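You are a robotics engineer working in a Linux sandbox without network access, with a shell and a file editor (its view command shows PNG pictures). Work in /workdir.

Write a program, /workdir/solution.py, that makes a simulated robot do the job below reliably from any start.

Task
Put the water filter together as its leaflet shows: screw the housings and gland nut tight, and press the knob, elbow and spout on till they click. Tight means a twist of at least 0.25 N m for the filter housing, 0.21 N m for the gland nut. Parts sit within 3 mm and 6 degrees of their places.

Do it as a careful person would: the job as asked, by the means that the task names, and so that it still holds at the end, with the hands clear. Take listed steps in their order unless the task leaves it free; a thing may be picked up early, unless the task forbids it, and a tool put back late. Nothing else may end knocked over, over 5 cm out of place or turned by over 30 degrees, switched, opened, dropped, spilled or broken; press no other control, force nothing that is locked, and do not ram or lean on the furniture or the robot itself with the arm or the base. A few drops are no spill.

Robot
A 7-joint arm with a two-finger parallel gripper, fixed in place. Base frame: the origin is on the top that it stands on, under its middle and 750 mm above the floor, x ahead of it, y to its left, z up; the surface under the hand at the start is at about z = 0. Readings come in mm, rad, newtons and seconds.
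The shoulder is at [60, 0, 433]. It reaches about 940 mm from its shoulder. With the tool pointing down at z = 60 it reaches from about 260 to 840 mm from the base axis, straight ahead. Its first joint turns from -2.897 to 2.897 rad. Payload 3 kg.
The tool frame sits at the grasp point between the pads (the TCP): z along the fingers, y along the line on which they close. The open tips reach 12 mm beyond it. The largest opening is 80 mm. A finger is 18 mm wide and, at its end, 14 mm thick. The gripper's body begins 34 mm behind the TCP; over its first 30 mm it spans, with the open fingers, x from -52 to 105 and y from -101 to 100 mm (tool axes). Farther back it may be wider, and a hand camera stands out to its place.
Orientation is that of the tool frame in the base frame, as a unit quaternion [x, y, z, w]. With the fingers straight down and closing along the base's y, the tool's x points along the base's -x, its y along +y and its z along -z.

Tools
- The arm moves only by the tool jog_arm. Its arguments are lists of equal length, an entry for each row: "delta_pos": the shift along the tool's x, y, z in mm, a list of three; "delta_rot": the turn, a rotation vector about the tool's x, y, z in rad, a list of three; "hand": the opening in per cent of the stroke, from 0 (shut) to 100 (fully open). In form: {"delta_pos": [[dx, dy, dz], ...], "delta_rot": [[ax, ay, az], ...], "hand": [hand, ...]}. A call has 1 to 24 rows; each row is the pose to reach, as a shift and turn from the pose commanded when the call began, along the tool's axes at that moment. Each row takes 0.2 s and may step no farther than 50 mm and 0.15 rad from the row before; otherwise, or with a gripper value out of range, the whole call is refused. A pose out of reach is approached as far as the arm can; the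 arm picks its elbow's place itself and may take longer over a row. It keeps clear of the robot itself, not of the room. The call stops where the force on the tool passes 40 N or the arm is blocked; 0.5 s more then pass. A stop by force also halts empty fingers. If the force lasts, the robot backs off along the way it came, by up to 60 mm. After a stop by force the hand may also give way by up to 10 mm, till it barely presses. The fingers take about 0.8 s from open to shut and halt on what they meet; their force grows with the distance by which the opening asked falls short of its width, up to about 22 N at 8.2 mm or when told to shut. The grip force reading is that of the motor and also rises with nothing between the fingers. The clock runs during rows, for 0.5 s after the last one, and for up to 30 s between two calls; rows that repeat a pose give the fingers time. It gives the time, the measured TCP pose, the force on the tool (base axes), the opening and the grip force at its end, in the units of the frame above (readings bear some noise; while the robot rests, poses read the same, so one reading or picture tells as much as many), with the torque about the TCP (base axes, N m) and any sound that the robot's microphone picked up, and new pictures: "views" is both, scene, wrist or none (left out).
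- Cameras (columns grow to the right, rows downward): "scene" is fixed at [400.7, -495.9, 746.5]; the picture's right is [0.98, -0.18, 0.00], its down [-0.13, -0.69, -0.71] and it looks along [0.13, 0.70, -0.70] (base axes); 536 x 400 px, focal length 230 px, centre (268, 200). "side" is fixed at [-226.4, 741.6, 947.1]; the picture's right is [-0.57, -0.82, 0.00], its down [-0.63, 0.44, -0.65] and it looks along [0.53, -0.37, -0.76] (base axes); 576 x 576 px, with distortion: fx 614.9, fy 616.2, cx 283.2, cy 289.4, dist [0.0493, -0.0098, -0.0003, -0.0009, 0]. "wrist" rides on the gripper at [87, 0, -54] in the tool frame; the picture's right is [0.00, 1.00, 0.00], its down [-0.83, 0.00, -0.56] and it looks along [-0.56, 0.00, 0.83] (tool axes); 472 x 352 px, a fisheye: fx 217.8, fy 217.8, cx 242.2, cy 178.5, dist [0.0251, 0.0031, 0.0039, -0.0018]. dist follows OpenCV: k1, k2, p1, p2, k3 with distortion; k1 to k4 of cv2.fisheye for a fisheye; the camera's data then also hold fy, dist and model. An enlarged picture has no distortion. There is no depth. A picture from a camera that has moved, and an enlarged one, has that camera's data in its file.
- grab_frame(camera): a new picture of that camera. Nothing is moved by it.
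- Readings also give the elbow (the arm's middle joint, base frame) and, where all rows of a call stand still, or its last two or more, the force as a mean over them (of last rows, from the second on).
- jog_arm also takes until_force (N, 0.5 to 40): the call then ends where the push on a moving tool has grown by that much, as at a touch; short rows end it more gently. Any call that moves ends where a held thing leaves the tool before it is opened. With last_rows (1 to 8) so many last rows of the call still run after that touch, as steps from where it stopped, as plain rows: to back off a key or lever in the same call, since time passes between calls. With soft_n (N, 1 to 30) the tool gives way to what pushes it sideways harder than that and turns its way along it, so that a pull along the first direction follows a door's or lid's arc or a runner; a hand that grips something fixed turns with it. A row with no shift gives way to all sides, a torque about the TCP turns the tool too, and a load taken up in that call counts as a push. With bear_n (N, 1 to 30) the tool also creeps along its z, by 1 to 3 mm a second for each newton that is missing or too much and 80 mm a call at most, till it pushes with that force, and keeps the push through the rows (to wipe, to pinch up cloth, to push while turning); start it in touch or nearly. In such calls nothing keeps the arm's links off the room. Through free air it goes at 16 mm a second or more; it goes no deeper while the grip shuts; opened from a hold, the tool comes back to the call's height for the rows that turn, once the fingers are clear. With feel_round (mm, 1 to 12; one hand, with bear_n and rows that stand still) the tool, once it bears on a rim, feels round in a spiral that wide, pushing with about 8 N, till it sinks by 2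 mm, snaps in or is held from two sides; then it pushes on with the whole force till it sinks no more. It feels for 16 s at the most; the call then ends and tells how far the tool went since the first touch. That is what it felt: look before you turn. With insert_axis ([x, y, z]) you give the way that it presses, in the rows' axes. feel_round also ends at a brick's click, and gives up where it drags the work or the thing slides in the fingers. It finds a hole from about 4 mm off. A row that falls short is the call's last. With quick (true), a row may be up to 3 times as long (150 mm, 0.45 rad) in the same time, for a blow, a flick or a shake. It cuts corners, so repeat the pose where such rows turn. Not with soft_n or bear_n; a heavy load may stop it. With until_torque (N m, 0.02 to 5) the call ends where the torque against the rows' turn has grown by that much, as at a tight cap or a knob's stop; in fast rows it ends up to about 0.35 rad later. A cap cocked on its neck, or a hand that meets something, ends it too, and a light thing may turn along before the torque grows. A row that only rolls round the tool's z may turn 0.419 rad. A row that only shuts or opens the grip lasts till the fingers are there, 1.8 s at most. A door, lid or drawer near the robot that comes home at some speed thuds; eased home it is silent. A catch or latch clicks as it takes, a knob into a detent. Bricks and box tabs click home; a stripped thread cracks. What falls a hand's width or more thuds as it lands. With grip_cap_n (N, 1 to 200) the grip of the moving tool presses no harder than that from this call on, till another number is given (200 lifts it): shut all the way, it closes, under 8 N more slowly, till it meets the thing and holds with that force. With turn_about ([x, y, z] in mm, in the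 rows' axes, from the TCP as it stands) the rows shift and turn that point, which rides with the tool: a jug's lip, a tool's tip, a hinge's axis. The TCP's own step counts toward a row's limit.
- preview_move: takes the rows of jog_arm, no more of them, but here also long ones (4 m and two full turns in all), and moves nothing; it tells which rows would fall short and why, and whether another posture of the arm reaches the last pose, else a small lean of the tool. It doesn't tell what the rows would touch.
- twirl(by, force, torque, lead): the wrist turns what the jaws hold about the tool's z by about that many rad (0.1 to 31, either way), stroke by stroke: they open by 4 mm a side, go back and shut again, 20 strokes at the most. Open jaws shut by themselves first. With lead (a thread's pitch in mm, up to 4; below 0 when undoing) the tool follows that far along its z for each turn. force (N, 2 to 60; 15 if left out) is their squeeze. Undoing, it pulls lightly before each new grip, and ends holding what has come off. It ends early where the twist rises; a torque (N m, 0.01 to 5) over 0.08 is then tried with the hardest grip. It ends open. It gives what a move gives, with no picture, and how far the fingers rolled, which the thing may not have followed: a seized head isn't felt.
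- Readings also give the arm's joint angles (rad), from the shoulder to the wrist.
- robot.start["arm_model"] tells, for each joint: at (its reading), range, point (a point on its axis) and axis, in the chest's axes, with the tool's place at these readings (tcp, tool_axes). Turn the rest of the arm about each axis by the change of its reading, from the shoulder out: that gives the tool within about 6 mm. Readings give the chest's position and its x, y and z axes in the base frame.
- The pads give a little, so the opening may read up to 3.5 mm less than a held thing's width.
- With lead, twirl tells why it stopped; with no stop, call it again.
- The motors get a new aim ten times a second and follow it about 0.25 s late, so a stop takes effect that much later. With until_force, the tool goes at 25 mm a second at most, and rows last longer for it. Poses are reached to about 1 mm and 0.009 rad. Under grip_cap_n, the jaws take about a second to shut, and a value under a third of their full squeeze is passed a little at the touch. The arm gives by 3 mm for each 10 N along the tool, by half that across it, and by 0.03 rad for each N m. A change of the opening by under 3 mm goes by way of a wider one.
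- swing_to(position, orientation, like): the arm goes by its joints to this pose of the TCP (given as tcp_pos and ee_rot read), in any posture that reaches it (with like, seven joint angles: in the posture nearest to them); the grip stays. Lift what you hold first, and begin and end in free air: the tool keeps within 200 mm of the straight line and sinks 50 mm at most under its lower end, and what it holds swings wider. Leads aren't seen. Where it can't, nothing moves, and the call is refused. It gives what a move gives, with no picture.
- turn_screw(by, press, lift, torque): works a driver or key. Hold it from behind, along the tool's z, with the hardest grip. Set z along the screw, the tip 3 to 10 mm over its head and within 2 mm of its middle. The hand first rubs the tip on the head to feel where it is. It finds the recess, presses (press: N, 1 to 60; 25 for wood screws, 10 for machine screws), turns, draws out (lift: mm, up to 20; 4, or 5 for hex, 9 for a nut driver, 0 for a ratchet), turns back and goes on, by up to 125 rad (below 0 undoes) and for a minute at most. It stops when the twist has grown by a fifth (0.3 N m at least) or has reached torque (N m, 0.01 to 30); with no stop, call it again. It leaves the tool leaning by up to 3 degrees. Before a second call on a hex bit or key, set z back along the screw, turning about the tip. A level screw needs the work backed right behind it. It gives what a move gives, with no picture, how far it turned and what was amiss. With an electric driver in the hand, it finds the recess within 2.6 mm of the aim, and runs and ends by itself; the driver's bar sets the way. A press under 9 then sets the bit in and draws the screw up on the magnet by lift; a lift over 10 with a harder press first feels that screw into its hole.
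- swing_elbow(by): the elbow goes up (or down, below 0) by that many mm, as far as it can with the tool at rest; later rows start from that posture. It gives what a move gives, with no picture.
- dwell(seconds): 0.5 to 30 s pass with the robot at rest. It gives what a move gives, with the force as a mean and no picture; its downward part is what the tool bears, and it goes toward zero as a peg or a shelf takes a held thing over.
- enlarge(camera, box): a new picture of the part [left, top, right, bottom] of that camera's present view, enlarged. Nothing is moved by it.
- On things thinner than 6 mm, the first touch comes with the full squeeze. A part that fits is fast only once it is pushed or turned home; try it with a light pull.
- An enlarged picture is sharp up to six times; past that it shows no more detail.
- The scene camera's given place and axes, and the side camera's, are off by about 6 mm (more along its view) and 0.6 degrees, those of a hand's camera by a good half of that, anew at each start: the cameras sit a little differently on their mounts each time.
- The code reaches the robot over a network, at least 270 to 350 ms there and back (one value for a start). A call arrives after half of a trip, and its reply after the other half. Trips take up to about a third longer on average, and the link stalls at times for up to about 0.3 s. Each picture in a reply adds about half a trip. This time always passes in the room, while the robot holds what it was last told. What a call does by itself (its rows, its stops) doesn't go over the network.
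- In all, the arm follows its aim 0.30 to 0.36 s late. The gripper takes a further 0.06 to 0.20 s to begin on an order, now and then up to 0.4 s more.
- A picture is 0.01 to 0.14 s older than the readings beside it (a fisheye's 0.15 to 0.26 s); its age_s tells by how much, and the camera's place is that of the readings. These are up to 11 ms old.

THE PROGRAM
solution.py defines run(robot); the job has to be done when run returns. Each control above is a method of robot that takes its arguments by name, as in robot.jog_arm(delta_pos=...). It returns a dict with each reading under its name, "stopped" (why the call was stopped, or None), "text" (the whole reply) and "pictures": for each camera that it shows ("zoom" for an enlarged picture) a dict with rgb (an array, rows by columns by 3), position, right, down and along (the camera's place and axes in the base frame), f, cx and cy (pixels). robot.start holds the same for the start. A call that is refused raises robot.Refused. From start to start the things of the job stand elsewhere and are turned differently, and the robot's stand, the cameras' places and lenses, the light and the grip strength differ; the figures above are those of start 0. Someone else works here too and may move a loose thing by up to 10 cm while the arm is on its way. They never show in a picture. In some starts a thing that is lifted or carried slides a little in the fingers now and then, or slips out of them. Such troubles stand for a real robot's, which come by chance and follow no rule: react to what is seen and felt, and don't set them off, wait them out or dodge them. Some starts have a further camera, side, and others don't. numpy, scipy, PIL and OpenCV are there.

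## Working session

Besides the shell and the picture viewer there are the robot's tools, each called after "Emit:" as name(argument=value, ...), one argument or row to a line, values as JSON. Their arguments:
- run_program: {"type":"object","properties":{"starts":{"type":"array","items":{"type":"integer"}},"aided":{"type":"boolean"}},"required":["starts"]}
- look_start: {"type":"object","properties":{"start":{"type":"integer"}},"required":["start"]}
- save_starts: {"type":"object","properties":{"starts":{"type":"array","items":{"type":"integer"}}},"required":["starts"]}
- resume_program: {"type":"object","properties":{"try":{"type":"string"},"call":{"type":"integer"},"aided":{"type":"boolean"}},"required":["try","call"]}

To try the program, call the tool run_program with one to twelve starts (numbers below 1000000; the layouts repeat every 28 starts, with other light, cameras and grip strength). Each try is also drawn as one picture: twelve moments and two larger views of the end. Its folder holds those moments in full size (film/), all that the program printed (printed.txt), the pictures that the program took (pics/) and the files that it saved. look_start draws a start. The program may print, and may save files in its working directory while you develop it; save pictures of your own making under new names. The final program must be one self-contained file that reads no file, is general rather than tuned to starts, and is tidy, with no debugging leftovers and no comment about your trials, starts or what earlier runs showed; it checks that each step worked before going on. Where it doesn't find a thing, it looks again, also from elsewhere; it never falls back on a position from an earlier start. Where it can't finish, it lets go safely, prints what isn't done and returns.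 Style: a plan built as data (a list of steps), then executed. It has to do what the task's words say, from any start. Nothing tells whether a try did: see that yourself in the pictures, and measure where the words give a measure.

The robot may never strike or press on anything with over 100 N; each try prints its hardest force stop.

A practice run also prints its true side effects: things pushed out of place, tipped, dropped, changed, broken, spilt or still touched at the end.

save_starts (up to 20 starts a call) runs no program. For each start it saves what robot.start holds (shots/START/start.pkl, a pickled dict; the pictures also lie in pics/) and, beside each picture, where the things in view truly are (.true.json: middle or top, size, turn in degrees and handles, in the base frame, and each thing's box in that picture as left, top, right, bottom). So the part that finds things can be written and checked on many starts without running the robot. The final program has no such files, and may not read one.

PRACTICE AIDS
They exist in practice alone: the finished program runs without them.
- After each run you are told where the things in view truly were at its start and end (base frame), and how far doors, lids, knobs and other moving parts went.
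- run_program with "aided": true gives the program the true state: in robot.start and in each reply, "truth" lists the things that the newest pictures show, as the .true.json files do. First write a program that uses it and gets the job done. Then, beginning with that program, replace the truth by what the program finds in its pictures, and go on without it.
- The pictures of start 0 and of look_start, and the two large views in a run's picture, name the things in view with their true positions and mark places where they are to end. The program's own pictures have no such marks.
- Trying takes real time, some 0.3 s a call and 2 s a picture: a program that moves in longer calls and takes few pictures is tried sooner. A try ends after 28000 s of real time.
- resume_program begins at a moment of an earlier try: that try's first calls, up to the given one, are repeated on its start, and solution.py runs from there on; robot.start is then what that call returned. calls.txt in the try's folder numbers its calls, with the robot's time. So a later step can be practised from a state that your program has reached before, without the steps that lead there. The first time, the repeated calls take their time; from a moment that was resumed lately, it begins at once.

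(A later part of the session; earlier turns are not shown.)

```bash
cd /workdir && cat src/45_vision.py; cat tmp/t8.py | head -30
```

```text
# ---------------------------------------------------------------- finding things in pictures

@dataclass
class Lens:
    """What all pictures of the hand camera share: its place on the tool and the tone of white."""
    mount: np.ndarray
    white: np.ndarray


class View:
    """An enlarged picture of the hand camera."""

    def __init__(self, picture, lens, gap):
        self.rgb, self.f, self.centre = picture["rgb"], picture["f"], np.array([picture["cx"], picture["cy"]]) - 0.5
        given = shift(picture["position"])
        given[:3, :3] = Rotation.from_matrix(np.transpose([picture["right"], picture["down"], picture["along"]])).as_matrix()
        self.lens, self.tool = lens, given @ inverse(CAMERA)
        self.hand = [solid.moved(self.tool) for solid in hand_solids(gap)]
        self.develop()

    def develop(self):
        """Work out the tones: brightness, red over green and blue over green, as logarithms."""
        red, green, blue = cv2.split(np.log(cv2.GaussianBlur(self.rgb / self.lens.white, (0, 0), 0.8) + 8))
        brightness = (red + green + blue) / 3
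        self.tones = cv2.merge([brightness - np.float32(np.percentile(brightness[::4, ::4], 75)), red - green, blue - green])

    @property
    def pose(self):
        return self.tool @ self.lens.mount

    @property
    def eye(self):
        return self.pose[:3, 3]

    def project(self, points):
        """The pixels of points, and how many mm a pixel spans there."""
        pose = self.pose
        local = (points - pose[:3, 3]) @ pose[:3, :3]
        depth = np.maximum(local[..., 2], 1e-3)
        return local[..., :2] / depth[..., None] * self.f + self.centre, depth / self.f

    def meets(self, ray, heights):
        """Where a line of sight comes down to each of the heights."""
        return self.eye + ray * ((heights - self.eye[2]) / min(ray[2], -0.1))[..., None]

    def shows(self, points, margin=3):
        pixels = self.project(points)[0]
        return ((pixels > margin) & (pixels < np.array(self.tones.shape[1::-1]) - 1 - margin)).all(-1)

    def read(self, points):
        """The tones at points (..., n, 3)."""
        pixels = self.project(points)[0].astype(np.float32)
        tones = cv2.remap(self.tones, pixels.reshape(-1, *pixels.shape[-2:]), None, cv2.INTER_LINEAR,
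                          borderMode=cv2.BORDER_REPLICATE)
        return tones.reshape(points.shape)

    def spots(self, mark):
        """Spots like the mark, as (strength, how well the surroundings suit, direction)."""
        small, around = (likeness(self.tones[::2, ::2], np.float32(COLOURS[name])) for name in (mark.colour, mark.around))
        size = mark.radius * self.f * max(-self.pose[2, 2], 0.5) / self.eye[2] / 2
        for contour in cv2.findContours(np.uint8(small > 0.3), cv2.RETR_LIST, cv2.CHAIN_APPROX_SIMPLE)[0]:
            if 0 < cv2.contourArea(contour, True) < 8 * size ** 2:
                cv2.drawContours(small, [contour], 0, 1.0, -1)
        contrast = cv2.GaussianBlur(small, (0, 0), 0.6 * size) - cv2.GaussianBlur(small, (0, 0), 1.7 * size)
        peaks = (contrast > 0.06) & (contrast == cv2.dilate(contrast, np.ones((int(size) * 2 + 1,) * 2)))
        around = np.minimum(0.5 + cv2.blur(around, (int(size) * 4 + 15,) * 2), 1)
        return [(contrast[v, u], around[v, u], self.pose[:3, :3] @ [*((np.array([u, v]) * 2 - self.centre) / self.f), 1])
                for v, u in np.argwhere(peaks)]

    def samples(self, outline, poses):
        """An outline at poses (..., 4, 4), in the room's frame."""
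        points, normals, facing, border = outline.seen_from(apply(inverse(poses), self.eye))
        return apply(poses, points), normals @ np.swapaxes(poses[..., :3, :3], -1, -2), facing, border

    def colour_match(self, outline, points, normals, border, depth):
        """For each sample: has the picture the right colour inside of it, and another one outside?"""
        inset = normals * np.minimum(outline.inset, depth)[:, None]
        inner, outer = (likeness(self.read(points + side * inset), outline.bounds) for side in (-1, 1))
        return inner - 0.5 * outer * border

    def visible(self, outline, pose, others):
        points, _, facing, _ = self.samples(outline, pose)
        if not (facing & self.shows(points)).any():
            return facing & False
        own = hidden(apply(inverse(pose), points), apply(inverse(pose), self.eye), outline.solids)
        covered = hidden(points + 3 * unit(self.eye - points), self.eye, others + self.hand, -1.0)
        return facing & self.shows(points) & ~own & ~covered

    def edges(self, points, normals, reach):
        """For each sample the strongest edge near it: how far out along the normal, how strong, and a pixel's size."""
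        pixel = self.project(points)[1]
        step, marks = np.maximum(reach / 10, 0.6 * pixel), np.arange(-14, 15)
        tones = self.read(points[:, None] + (step[:, None] * marks)[..., None] * normals[:, None]) * (0.4, 1, 1)
        slope = np.linalg.norm(tones[:, 4:] - tones[:, :-4] + 2 * (tones[:, 3:-1] - tones[:, 1:-3]), axis=-1) / 2
        peak = (slope[:, 1:-1] >= slope[:, :-2]) & (slope[:, 1:-1] >= slope[:, 2:])
        nearness = np.exp(-(step[:, None] * marks[3:-3] / np.maximum(reach, 2 * pixel[:, None])) ** 2)
        best = np.argmax(peak * np.sqrt(slope[:, 1:-1]) * nearness, axis=1)
        before, at, after = (slope[np.arange(len(best)), best + k] for k in range(3))
        finer = np.clip(0.5 * (before - after) / np.minimum(before - 2 * at + after, -1e-6), -1, 1)
        return (marks[3:-3][best] + finer) * step, at, pixel


def rough_scores(kind, poses, views):
    """How well the colours in the pictures suit the thing at each of the poses."""
    outline, total, count = kind.outline, np.zeros(len(poses)), 8.0
    for view in views:
        points, normals, facing, border = view.samples(outline, poses)
        counted, shown = facing & outline.coloured, view.shows(points)
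        total += (view.colour_match(outline, points, normals, border, 8) * counted * shown).sum(-1)
        count += (counted * np.where(shown, 1, 0.25)).sum(-1)
    return total / count


def score(kind, pose, views, others, ignore=np.zeros(3), shade=0.05):
    """How well edges and colours bear out the pose, from 0 to 1. Edges that face along `ignore` do not count,
    and the colours are taken to match by `shade` at least."""
    outline = kind.outline
    edged, counted = 0.0, (len(outline.points) // 16) * (1 - ignore @ ignore) + 3
    matched = [np.zeros(outline.coloured.sum() // 20 + 2)]
    for view in views:
        seen = view.visible(outline, pose, others)
        if seen.any():
            points, normals, _, border = view.samples(outline, pose)
            offset, strength, pixel = view.edges(points[seen], normals[seen], 1.5)
            weight = 1 - (normals[seen] @ ignore) ** 2
            edged += weight @ (np.minimum(strength / 0.12, 1) * np.exp(-(offset / np.hypot(0.9, 1.2 * pixel)) ** 2))
            counted += weight.sum()
            matched.append(view.colour_match(outline, points, normals, border, 2.5)[seen & outline.coloured])
    return math.sqrt(edged / counted * max(np.concatenate(matched).mean(), shade))


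ON_THE_LEVEL = (50, 50, 1e-3, 1e-5, 1e-5, 1)
NEARBY = (4, 4, 1e-3, 1e-5, 1e-5, 0.02)
IN_PLACE = (1, 1, 1e-3, 1e-5, 1e-5, 0.1)
ANY_WAY = (50, 50, 10, 0.4, 0.4, 1)
KNOWN_MOUNT = (1e-3,) * 3 + (1e-6,) * 3
SWELL = 0.3               # by how much an outline may look too wide or too narrow all round


def fit(kind, pose, views, others, slack=ON_THE_LEVEL, reach=6.0, axes=None, mount_slack=KNOWN_MOUNT):
    """Move a pose till the outline lies on the pictures' edges. `slack` tells how far it may shift
    along and turn about the `axes`; with `mount_slack` the camera's mount is set right as well."""
    start, seen = pose, [(view, view.visible(kind.outline, pose, others)) for view in views]
    seen = [(view, mask) for view, mask in seen if mask.sum() > 4]
    axes = shift(apply(pose, kind.middle)) if axes is None else axes
    prior, moved, R = np.diag(1 / np.square([*slack, *mount_slack, SWELL])), np.zeros(13), axes[:3, :3]
    for span in np.geomspace(reach, 1.0, 6) if seen else ():
        pivot, rows = apply(axes, moved[:3]), []
        for view, mask in seen:
            points, normals = (column[mask] for column in view.samples(kind.outline, pose)[:2])
            offset, strength, pixel = view.edges(points, normals, span)
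            camera = view.pose[:3, :3]
            rows.append(np.column_stack([
                normals @ R, np.cross(points - pivot, normals) @ R, -normals @ camera, -np.cross(points - view.eye, normals) @ camera,
                np.ones(len(points)), offset, np.minimum(strength / 0.15, 1), pixel]))
        rows = np.concatenate(rows)
        J, (offset, strength, pixel), step = rows[:, :13], rows[:, 13:].T, np.zeros(13)
        for spread in (1.0, 0.6, 0.4):
            outlier = (offset - J @ step) / np.hypot(spread * span, 0.7 * pixel)
            weight = strength / (1 + outlier ** 2) ** 2 / (0.6 ** 2 + (2 * pixel) ** 2)
            step = np.linalg.solve(J.T * weight @ J + prior, J.T * weight @ offset - prior @ moved)
        moved[:12] += step[:12]
        pose = shift(R @ step[:3]) @ about(pivot, turn(R @ step[3:6])) @ pose
        views[0].lens.mount = views[0].lens.mount @ shift(step[6:9]) @ turn(step[9:12])
    return shift(pose[:3, 3] - start[:3, 3]) @ about(start[:3, 3], aligning(start[:3, 2], pose[:3, 2])) @ start if kind.symmetric else pose


def sightings(mark, height, views, others, within):
    """The clearest spots like the mark that no other thing accounts for, as (view, direction, weight)."""
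    spots = [(*spot, view) for view in views for spot in view.spots(mark)]
    found, places = [], []
    for _, weight, ray, view in sorted(spots, key=lambda spot: -spot[0] * spot[1] ** 2):
        place, above = view.meets(ray, np.array([height, height + 10]))
        if len(found) < 24 and within(place) and all(np.linalg.norm(place - other) > 0.4 * mark.radius for other in places):
            places.append(place)
            if not hidden(above, view.eye, others + view.hand, -2.0):
                found.append((view, ray, weight))
    return found


def guesses(kind, views, others, floors, within):
    """Rough poses of the thing, best first; at each place one for every side that it may rest on."""
    found, centres, radii = [], kind.balls[:, :3], kind.balls[:, 3]
    for mark in kind.marks:
        offsets, rests = apply(kind.rests, mark.points).reshape(-1, 3), np.repeat(kind.rests, len(mark.points), axis=0)
        for view, ray, weight in sightings(mark, offsets[:, 2].max(), views, others, within):
            place = view.meets(ray, np.array(offsets[:, 2].mean()))
            levels = {solid.pose[2, 3] + solid.half[2] for solid in floors if solid.distance(place * (1, 1, 0)) < 40}
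            poses = np.concatenate([shift(view.meets(ray, offsets[:, 2] + level) - offsets) @ rests for level in levels])
            poses = poses[np.abs(clearance(apply(poses, centres), radii, floors) + 2) < 6]
            showing = [view] + [other for other in views if other is not view and other.shows(place, 10)]
            for some in (poses[poses[:, 2, 2] > 0.5], poses[poses[:, 2, 2] < 0.5]):
                if len(some):
                    some = some[np.argsort(-rough_scores(kind, some, showing[:2]))[:3]]
                    some = (shift(NUDGES * min(0.3 * mark.radius, 4))[:, None] @ some).reshape(-1, 4, 4)
                    scores = rough_scores(kind, some, showing)
                    found.append((weight * scores.max(), some[scores.argmax()]))
    distinct = []
    for _, pose in sorted(found, key=lambda pair: -pair[0]):
        if all(np.linalg.norm(apply(pose, kind.middle) - apply(other, kind.middle)) > 12 or pose[:3, 2] @ other[:3, 2] < 0.7
               for other in distinct):
            distinct.append(pose)
    return distinct


NUDGES = np.array([(x, y, 0) for x in (-1, 0, 1) for y in (-1, 0, 1)])
import sys; sys.path.insert(0,'/workdir/tmp'); sys.path.insert(0,'/workdir/dev')
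from t7 import *
def upto(n,name):
    f,parts=room_of(n)
    for step,p in zip(PLAN,parts):
        if name in p.name: return f,step,p
        p.pose=f.room.base.pose@step.seat.pose
if __name__=='__main__':
  for n in map(int,sys.argv[2:]):
    f,step,p=upto(n,sys.argv[1]); solids=f.room.obstacles(p); goal=f.goal(p,step.seat)
    names=['table','wall']+[t.name for t in f.room.things if t is not p for _ in t.solids()]+['plate','ped']
    t=[t for t in things(n) if sys.argv[1] in t['name']][0]
    print(n,p.pose[:3].round(2).tolist(), t['centre'],t['tilt'])
    for h in p.kind.holds:
        tools=p.pose@p.kind.spins@h.tool
        ok=(tools[:,2,2]<-.35)&(abs(tools[:,2,1])<.6)
        if not ok.any(): continue
        tools=tools[ok]
        a=workable(tools,LIFT,solids,h.width); b=hand_balls(h.width+13); nb=len(HAND_BALLS); c=apply(tools,b[:,:3])
        g1=gaps(c[:,:nb],b[:nb,3],solids+STAND[:2]); g2=gaps(c[:,nb:],b[nb:,3],solids+STAND[:2]); k=np.argmax(np.minimum(g1.min(-1)-3,g2.min(-1)))
        if g1[k].min()<-8 and not a: continue
        print('  ',lean(h),h.tool[:3,3].round(1),'z',tools[k,2,2].round(2),'body',g1[k].min().round(1),(names+['-'])[g1[k].argmin()],'tips',g2[k].min().round(1),(names+['-'])[g2[k].argmin()],f'{a[0].cost:.1f}' if a else '-')
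```

```bash
cd /workdir; ls; ls src; wc -l src/*; cat build.sh
```

```text
build.sh
calls.sh
dev
from.sh
last.sh
lg.sh
mont.py
out.txt
pics
runs
shots
solution.py
src
start0
sum.sh
tmp
10_geometry.py
20_kinematics.py
25_outline.py
30_parts.py
40_arm.py
45_vision.py
47_room.py
50_planner.py
60_scout.py
70_grips.py
80_fitter.py
90_plan.py
  181 src/10_geometry.py
  140 src/20_kinematics.py
   71 src/25_outline.py
  177 src/30_parts.py
   75 src/40_arm.py
  208 src/45_vision.py
  121 src/47_room.py
  163 src/50_planner.py
  188 src/60_scout.py
  139 src/70_grips.py
  417 src/80_fitter.py
   80 src/90_plan.py
 1960 total
#!/bin/bash
# build.sh            -> final solution.py
# build.sh dev/a.py.. -> src + logging proxy + given dev files
cd /workdir
if [ $# -eq 0 ]; then cat src/[0-9]*.py > solution.py; else cat src/[0-9]*.py dev/logproxy.py "$@" > solution.py; fi
cp solution.py tmp/s.py
python3 -c "import sys; sys.path.insert(0,'tmp'); import s" && wc -l solution.py
cat src/[0-9]*.py | python3 -c "
import ast,sys,collections
t=ast.parse(sys.stdin.read()); n=[]
for s in t.body:
    if isinstance(s,(ast.FunctionDef,ast.ClassDef)): n.append(s.name)
    if isinstance(s,ast.ClassDef): n+=[s.name+'.'+m.name for m in s.body if isinstance(m,ast.FunctionDef)]
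    if isinstance(s,ast.Assign): n+=[x.id for g in s.targets for x in ast.walk(g) if isinstance(x,ast.Name)]
d=[k for k,c in collections.Counter(n).items() if c>1]
if d: print('DUPLICATES',d)
"
python3 -m pyflakes solution.py 2>/dev/null | head
```

```bash
cd /workdir; cat src/45_vision.py src/47_room.py
```

```text
# ---------------------------------------------------------------- finding things in pictures

@dataclass
class Lens:
    """What all pictures of the hand camera share: its place on the tool and the tone of white."""
    mount: np.ndarray
    white: np.ndarray


class View:
    """An enlarged picture of the hand camera."""

    def __init__(self, picture, lens, gap):
        self.rgb, self.f, self.centre = picture["rgb"], picture["f"], np.array([picture["cx"], picture["cy"]]) - 0.5
        given = shift(picture["position"])
        given[:3, :3] = Rotation.from_matrix(np.transpose([picture["right"], picture["down"], picture["along"]])).as_matrix()
        self.lens, self.tool = lens, given @ inverse(CAMERA)
        self.hand = [solid.moved(self.tool) for solid in hand_solids(gap)]
        self.develop()

    def develop(self):
        """Work out the tones: brightness, red over green and blue over green, as logarithms."""
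        red, green, blue = cv2.split(np.log(cv2.GaussianBlur(self.rgb / self.lens.white, (0, 0), 0.8) + 8))
        brightness = (red + green + blue) / 3
        self.tones = cv2.merge([brightness - np.float32(np.percentile(brightness[::4, ::4], 75)), red - green, blue - green])

    @property
    def pose(self):
        return self.tool @ self.lens.mount

    @property
    def eye(self):
        return self.pose[:3, 3]

    def project(self, points):
        """The pixels of points, and how many mm a pixel spans there."""
        pose = self.pose
        local = (points - pose[:3, 3]) @ pose[:3, :3]
        depth = np.maximum(local[..., 2], 1e-3)
        return local[..., :2] / depth[..., None] * self.f + self.centre, depth / self.f

    def meets(self, ray, heights):
        """Where a line of sight comes down to each of the heights."""
        return self.eye + ray * ((heights - self.eye[2]) / min(ray[2], -0.1))[..., None]

    def shows(self, points, margin=3):
        pixels = self.project(points)[0]
        return ((pixels > margin) & (pixels < np.array(self.tones.shape[1::-1]) - 1 - margin)).all(-1)

    def read(self, points):
        """The tones at points (..., n, 3)."""
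        pixels = self.project(points)[0].astype(np.float32)
        tones = cv2.remap(self.tones, pixels.reshape(-1, *pixels.shape[-2:]), None, cv2.INTER_LINEAR,
                          borderMode=cv2.BORDER_REPLICATE)
        return tones.reshape(points.shape)

    def spots(self, mark):
        """Spots like the mark, as (strength, how well the surroundings suit, direction)."""
        small, around = (likeness(self.tones[::2, ::2], np.float32(COLOURS[name])) for name in (mark.colour, mark.around))
        size = mark.radius * self.f * max(-self.pose[2, 2], 0.5) / self.eye[2] / 2
        for contour in cv2.findContours(np.uint8(small > 0.3), cv2.RETR_LIST, cv2.CHAIN_APPROX_SIMPLE)[0]:
            if 0 < cv2.contourArea(contour, True) < 8 * size ** 2:
                cv2.drawContours(small, [contour], 0, 1.0, -1)
        contrast = cv2.GaussianBlur(small, (0, 0), 0.6 * size) - cv2.GaussianBlur(small, (0, 0), 1.7 * size)
        peaks = (contrast > 0.06) & (contrast == cv2.dilate(contrast, np.ones((int(size) * 2 + 1,) * 2)))
        around = np.minimum(0.5 + cv2.blur(around, (int(size) * 4 + 15,) * 2), 1)
        return [(contrast[v, u], around[v, u], self.pose[:3, :3] @ [*((np.array([u, v]) * 2 - self.centre) / self.f), 1])
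                for v, u in np.argwhere(peaks)]

    def samples(self, outline, poses):
        """An outline at poses (..., 4, 4), in the room's frame."""
        points, normals, facing, border = outline.seen_from(apply(inverse(poses), self.eye))
        return apply(poses, points), normals @ np.swapaxes(poses[..., :3, :3], -1, -2), facing, border

    def colour_match(self, outline, points, normals, border, depth):
        """For each sample: has the picture the right colour inside of it, and another one outside?"""
        inset = normals * np.minimum(outline.inset, depth)[:, None]
        inner, outer = (likeness(self.read(points + side * inset), outline.bounds) for side in (-1, 1))
        return inner - 0.5 * outer * border

    def visible(self, outline, pose, others):
        points, _, facing, _ = self.samples(outline, pose)
        if not (facing & self.shows(points)).any():
            return facing & False
        own = hidden(apply(inverse(pose), points), apply(inverse(pose), self.eye), outline.solids)
        covered = hidden(points + 3 * unit(self.eye - points), self.eye, others + self.hand, -1.0)
        return facing & self.shows(points) & ~own & ~covered

    def edges(self, points, normals, reach):
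        """For each sample the strongest edge near it: how far out along the normal, how strong, and a pixel's size."""
        pixel = self.project(points)[1]
        step, marks = np.maximum(reach / 10, 0.6 * pixel), np.arange(-14, 15)
        tones = self.read(points[:, None] + (step[:, None] * marks)[..., None] * normals[:, None]) * (0.4, 1, 1)
        slope = np.linalg.norm(tones[:, 4:] - tones[:, :-4] + 2 * (tones[:, 3:-1] - tones[:, 1:-3]), axis=-1) / 2
        peak = (slope[:, 1:-1] >= slope[:, :-2]) & (slope[:, 1:-1] >= slope[:, 2:])
        nearness = np.exp(-(step[:, None] * marks[3:-3] / np.maximum(reach, 2 * pixel[:, None])) ** 2)
        best = np.argmax(peak * np.sqrt(slope[:, 1:-1]) * nearness, axis=1)
        before, at, after = (slope[np.arange(len(best)), best + k] for k in range(3))
        finer = np.clip(0.5 * (before - after) / np.minimum(before - 2 * at + after, -1e-6), -1, 1)
        return (marks[3:-3][best] + finer) * step, at, pixel


def rough_scores(kind, poses, views):
    """How well the colours in the pictures suit the thing at each of the poses."""
    outline, total, count = kind.outline, np.zeros(len(poses)), 8.0
    for view in views:
        points, normals, facing, border = view.samples(outline, poses)
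        counted, shown = facing & outline.coloured, view.shows(points)
        total += (view.colour_match(outline, points, normals, border, 8) * counted * shown).sum(-1)
        count += (counted * np.where(shown, 1, 0.25)).sum(-1)
    return total / count


def score(kind, pose, views, others, ignore=np.zeros(3), shade=0.05):
    """How well edges and colours bear out the pose, from 0 to 1. Edges that face along `ignore` do not count,
    and the colours are taken to match by `shade` at least."""
    outline = kind.outline
    edged, counted = 0.0, (len(outline.points) // 16) * (1 - ignore @ ignore) + 3
    matched = [np.zeros(outline.coloured.sum() // 20 + 2)]
    for view in views:
        seen = view.visible(outline, pose, others)
        if seen.any():
            points, normals, _, border = view.samples(outline, pose)
            offset, strength, pixel = view.edges(points[seen], normals[seen], 1.5)
            weight = 1 - (normals[seen] @ ignore) ** 2
            edged += weight @ (np.minimum(strength / 0.12, 1) * np.exp(-(offset / np.hypot(0.9, 1.2 * pixel)) ** 2))
            counted += weight.sum()
            matched.append(view.colour_match(outline, points, normals, border, 2.5)[seen & outline.coloured])
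    return math.sqrt(edged / counted * max(np.concatenate(matched).mean(), shade))


ON_THE_LEVEL = (50, 50, 1e-3, 1e-5, 1e-5, 1)
NEARBY = (4, 4, 1e-3, 1e-5, 1e-5, 0.02)
IN_PLACE = (1, 1, 1e-3, 1e-5, 1e-5, 0.1)
ANY_WAY = (50, 50, 10, 0.4, 0.4, 1)
KNOWN_MOUNT = (1e-3,) * 3 + (1e-6,) * 3
SWELL = 0.3               # by how much an outline may look too wide or too narrow all round


def fit(kind, pose, views, others, slack=ON_THE_LEVEL, reach=6.0, axes=None, mount_slack=KNOWN_MOUNT):
    """Move a pose till the outline lies on the pictures' edges. `slack` tells how far it may shift
    along and turn about the `axes`; with `mount_slack` the camera's mount is set right as well."""
    start, seen = pose, [(view, view.visible(kind.outline, pose, others)) for view in views]
    seen = [(view, mask) for view, mask in seen if mask.sum() > 4]
    axes = shift(apply(pose, kind.middle)) if axes is None else axes
    prior, moved, R = np.diag(1 / np.square([*slack, *mount_slack, SWELL])), np.zeros(13), axes[:3, :3]
    for span in np.geomspace(reach, 1.0, 6) if seen else ():
        pivot, rows = apply(axes, moved[:3]), []
        for view, mask in seen:
            points, normals = (column[mask] for column in view.samples(kind.outline, pose)[:2])
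            offset, strength, pixel = view.edges(points, normals, span)
            camera = view.pose[:3, :3]
            rows.append(np.column_stack([
                normals @ R, np.cross(points - pivot, normals) @ R, -normals @ camera, -np.cross(points - view.eye, normals) @ camera,
                np.ones(len(points)), offset, np.minimum(strength / 0.15, 1), pixel]))
        rows = np.concatenate(rows)
        J, (offset, strength, pixel), step = rows[:, :13], rows[:, 13:].T, np.zeros(13)
        for spread in (1.0, 0.6, 0.4):
            outlier = (offset - J @ step) / np.hypot(spread * span, 0.7 * pixel)
            weight = strength / (1 + outlier ** 2) ** 2 / (0.6 ** 2 + (2 * pixel) ** 2)
            step = np.linalg.solve(J.T * weight @ J + prior, J.T * weight @ offset - prior @ moved)
        moved[:12] += step[:12]
        pose = shift(R @ step[:3]) @ about(pivot, turn(R @ step[3:6])) @ pose
        views[0].lens.mount = views[0].lens.mount @ shift(step[6:9]) @ turn(step[9:12])
    return shift(pose[:3, 3] - start[:3, 3]) @ about(start[:3, 3], aligning(start[:3, 2], pose[:3, 2])) @ start if kind.symmetric else pose


def sightings(mark, height, views, others, within):
    """The clearest spots like the mark that no other thing accounts for, as (view, direction, weight)."""
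    spots = [(*spot, view) for view in views for spot in view.spots(mark)]
    found, places = [], []
    for _, weight, ray, view in sorted(spots, key=lambda spot: -spot[0] * spot[1] ** 2):
        place, above = view.meets(ray, np.array([height, height + 10]))
        if len(found) < 24 and within(place) and all(np.linalg.norm(place - other) > 0.4 * mark.radius for other in places):
            places.append(place)
            if not hidden(above, view.eye, others + view.hand, -2.0):
                found.append((view, ray, weight))
    return found


def guesses(kind, views, others, floors, within):
    """Rough poses of the thing, best first; at each place one for every side that it may rest on."""
    found, centres, radii = [], kind.balls[:, :3], kind.balls[:, 3]
    for mark in kind.marks:
        offsets, rests = apply(kind.rests, mark.points).reshape(-1, 3), np.repeat(kind.rests, len(mark.points), axis=0)
        for view, ray, weight in sightings(mark, offsets[:, 2].max(), views, others, within):
            place = view.meets(ray, np.array(offsets[:, 2].mean()))
            levels = {solid.pose[2, 3] + solid.half[2] for solid in floors if solid.distance(place * (1, 1, 0)) < 40}
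            poses = np.concatenate([shift(view.meets(ray, offsets[:, 2] + level) - offsets) @ rests for level in levels])
            poses = poses[np.abs(clearance(apply(poses, centres), radii, floors) + 2) < 6]
            showing = [view] + [other for other in views if other is not view and other.shows(place, 10)]
            for some in (poses[poses[:, 2, 2] > 0.5], poses[poses[:, 2, 2] < 0.5]):
                if len(some):
                    some = some[np.argsort(-rough_scores(kind, some, showing[:2]))[:3]]
                    some = (shift(NUDGES * min(0.3 * mark.radius, 4))[:, None] @ some).reshape(-1, 4, 4)
                    scores = rough_scores(kind, some, showing)
                    found.append((weight * scores.max(), some[scores.argmax()]))
    distinct = []
    for _, pose in sorted(found, key=lambda pair: -pair[0]):
        if all(np.linalg.norm(apply(pose, kind.middle) - apply(other, kind.middle)) > 12 or pose[:3, 2] @ other[:3, 2] < 0.7
               for other in distinct):
            distinct.append(pose)
    return distinct


NUDGES = np.array([(x, y, 0) for x in (-1, 0, 1) for y in (-1, 0, 1)])


# ---------------------------------------------------------------- what is where

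REACH = 900.0
LOST, LIKELY, SURE = 0.15, 0.42, 0.55
TILTS = [np.eye(4), *shift(0, 0, 4) @ turn(headings(6)[:, :3, 0], 25 * DEG)]


class Room:
    """The things of the job, each with the pose at which it was last seen."""

    def __init__(self, parts):
        self.base, self.board, self.leaflet = Thing("filter base", BASE), Thing("board", FULL_BOARD), Thing("leaflet", LEAFLET)
        self.parts = parts
        self.things = [self.base, self.board, self.leaflet] + parts
        self.walls = []
        self.home = None      # where the base stood at first
        self.spots = []       # places on the table at which parts have stood

    def riders(self, carrier):
        return [part for part in self.parts if part.on is carrier]

    def move(self, thing, pose):
        for part in self.riders(thing):
            part.pose = pose @ inverse(thing.pose) @ part.pose
        thing.pose = pose

    def solids(self, *without):
        return [solid for thing in self.things if thing not in without for solid in thing.solids()]

    def in_sight(self, *without):
        """The solids that can hide something."""
        return STAND + self.solids(*without)

    def obstacles(self, *without):
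        return [TABLE] + self.walls + self.solids(*without)

    def floors(self, thing):
        """The solids that the thing may rest on."""
        return [TABLE] + (self.base.solids() + self.board.solids() if thing in self.parts else [])

    def in_reach(self, point):
        return np.linalg.norm((point - SHOULDER)[:2]) < REACH and all(wall.distance(point) > 20 for wall in self.walls)

    def settle(self, thing, pose, views):
        """The best fit near a pose, as (score, pose); a part that is seen from two sides may also prove to be tilted."""
        kind, others = thing.kind, self.in_sight(thing)
        level = fit(kind, pose, views, others)
        fits, middle = [(score(kind, level, views, others), level)], apply(level, kind.middle)
        if thing in self.parts and sum(view.shows(middle) for view in views) > 1:
            for tilt in TILTS if len(views) == 2 and 0.25 < fits[0][0] < 0.75 else TILTS[:1]:
                tilted = fit(kind, shift(middle) @ tilt @ shift(-middle) @ level, views, others, ANY_WAY)
                tilted = fit(kind, tilted, views, others, ANY_WAY, 3)
                if -3 < clearance(apply(tilted[None], kind.balls[:, :3]), kind.balls[:, 3], self.floors(thing))[0] < 4:
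                    fits.append((score(kind, tilted, views, others) - 0.04, tilted))
        return max(fits, key=lambda pair: pair[0])

    def locate(self, carrier, views, widely=False):
        """Set right the pose of the base or the board, going by it and by all that is on it."""
        riders = self.riders(carrier)
        kind = carrier.kind.loaded([(part.kind, inverse(carrier.pose) @ part.pose) for part in riders])
        others, starts = self.in_sight(carrier, *riders), [carrier.pose]

        def homed(pose):
            for _ in range(4):
                pose, before = fit(kind, pose, views, others, NEARBY), pose
                if apart(pose, before) < 2:
                    break
            return pose

        if widely:
            places = shift([(x, y, 0) for x in range(-100, 101, 10) for y in range(-100, 101, 10)])
            poses = (carrier.pose @ places[:, None] @ turn(Z, np.arange(-25, 26, 5) * DEG)).reshape(-1, 4, 4)
            scores = np.concatenate([rough_scores(kind, some, views) for some in np.array_split(poses, 100)])
            starts += [fit(kind, pose, views, others, reach=10) for pose in poses[np.argsort(-scores)[:5]]]
        fits = [fit(kind, homed(pose), views, others, NEARBY, 2.5) for pose in starts]
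        scores = [score(kind, pose, views, others) - 0.08 * (k > 0) for k, pose in enumerate(fits)]
        carrier.score = max(scores)
        self.move(carrier, fits[np.argmax(scores)])

    def free(self, thing, pose, decoys):
        """Whether the place is not another part's, the leaflet's or a decoy's."""
        middle = apply(pose, thing.kind.middle)
        rivals = [solid for other in self.parts if other is not thing for solid in other.solids()]
        return thing not in self.parts or (all(solid.distance(middle) > 0 for solid in rivals)
                                           and all(solid.distance(middle) > 8 for solid in self.leaflet.solids())
                                           and all(np.linalg.norm(middle - place) > 25 for place in decoys))

    def search(self, thing, views, within=None, decoys=()):
        """Put the thing at its most likely place in the pictures; tells whether there is one."""
        def best(poses):
            poses = [pose for pose in poses if self.free(thing, pose, decoys)][:8]
            poses += [pose @ end_for_end for pose in poses if thing.kind.symmetric and pose[2, 2] < 0.5]
            fits = [self.settle(thing, pose, views) for pose in poses]
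            return max((pair for pair in fits if pair[0] > LIKELY and self.free(thing, pair[1], decoys)),
                       key=lambda pair: pair[0], default=None)

        end_for_end = about(thing.kind.middle, turn(X, math.pi))
        holders = [] if self.board.pose is None else [self.board.pose @ pose for pose in HOLDERS.get(thing.kind, [])]
        found = best(holders) or best([thing.pose] * (thing.pose is not None) + guesses(
            thing.kind, views, self.in_sight(thing), self.floors(thing), within or self.in_reach))
        thing.score = found[0] if found else 0.0
        if found:
            self.move(thing, found[1])
        return bool(found)

    def search_leaflet(self, views):
        places = shift([(u, v, 0) for u in range(-240, 241, 15) for v in range(200, 370, 12)])
        poses = (self.base.pose @ places[:, None] @ turn(Z, np.arange(-16, 17, 4) * DEG)).reshape(-1, 4, 4)
        views = [view for view in views if view.shows(apply(self.base.pose, (0, 220, 60)), -60)] or views
        scores = np.concatenate([rough_scores(LEAFLET, some, views) for some in np.array_split(poses, 24)])
        self.leaflet.pose = fit(LEAFLET, fit(LEAFLET, poses[scores.argmax()], views, STAND, reach=14), views, STAND)
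        self.walls = [WALL.moved(self.base.pose)]

    def white(self, views):
        """The colour of the base's top."""
        points = apply(self.base.pose, [(u, v, BASE_TOP) for u in range(-170, 171, 20) for v in (-42, 42)])
        tones = [view.read(points[None])[0, view.shows(points) & ~hidden(points, view.eye, STAND + view.hand)] for view in views]
        _, red, blue = np.median(np.concatenate(tones), axis=0)
        return views[0].lens.white * np.exp(np.float32((red, 0, blue)) * 1.05)
```

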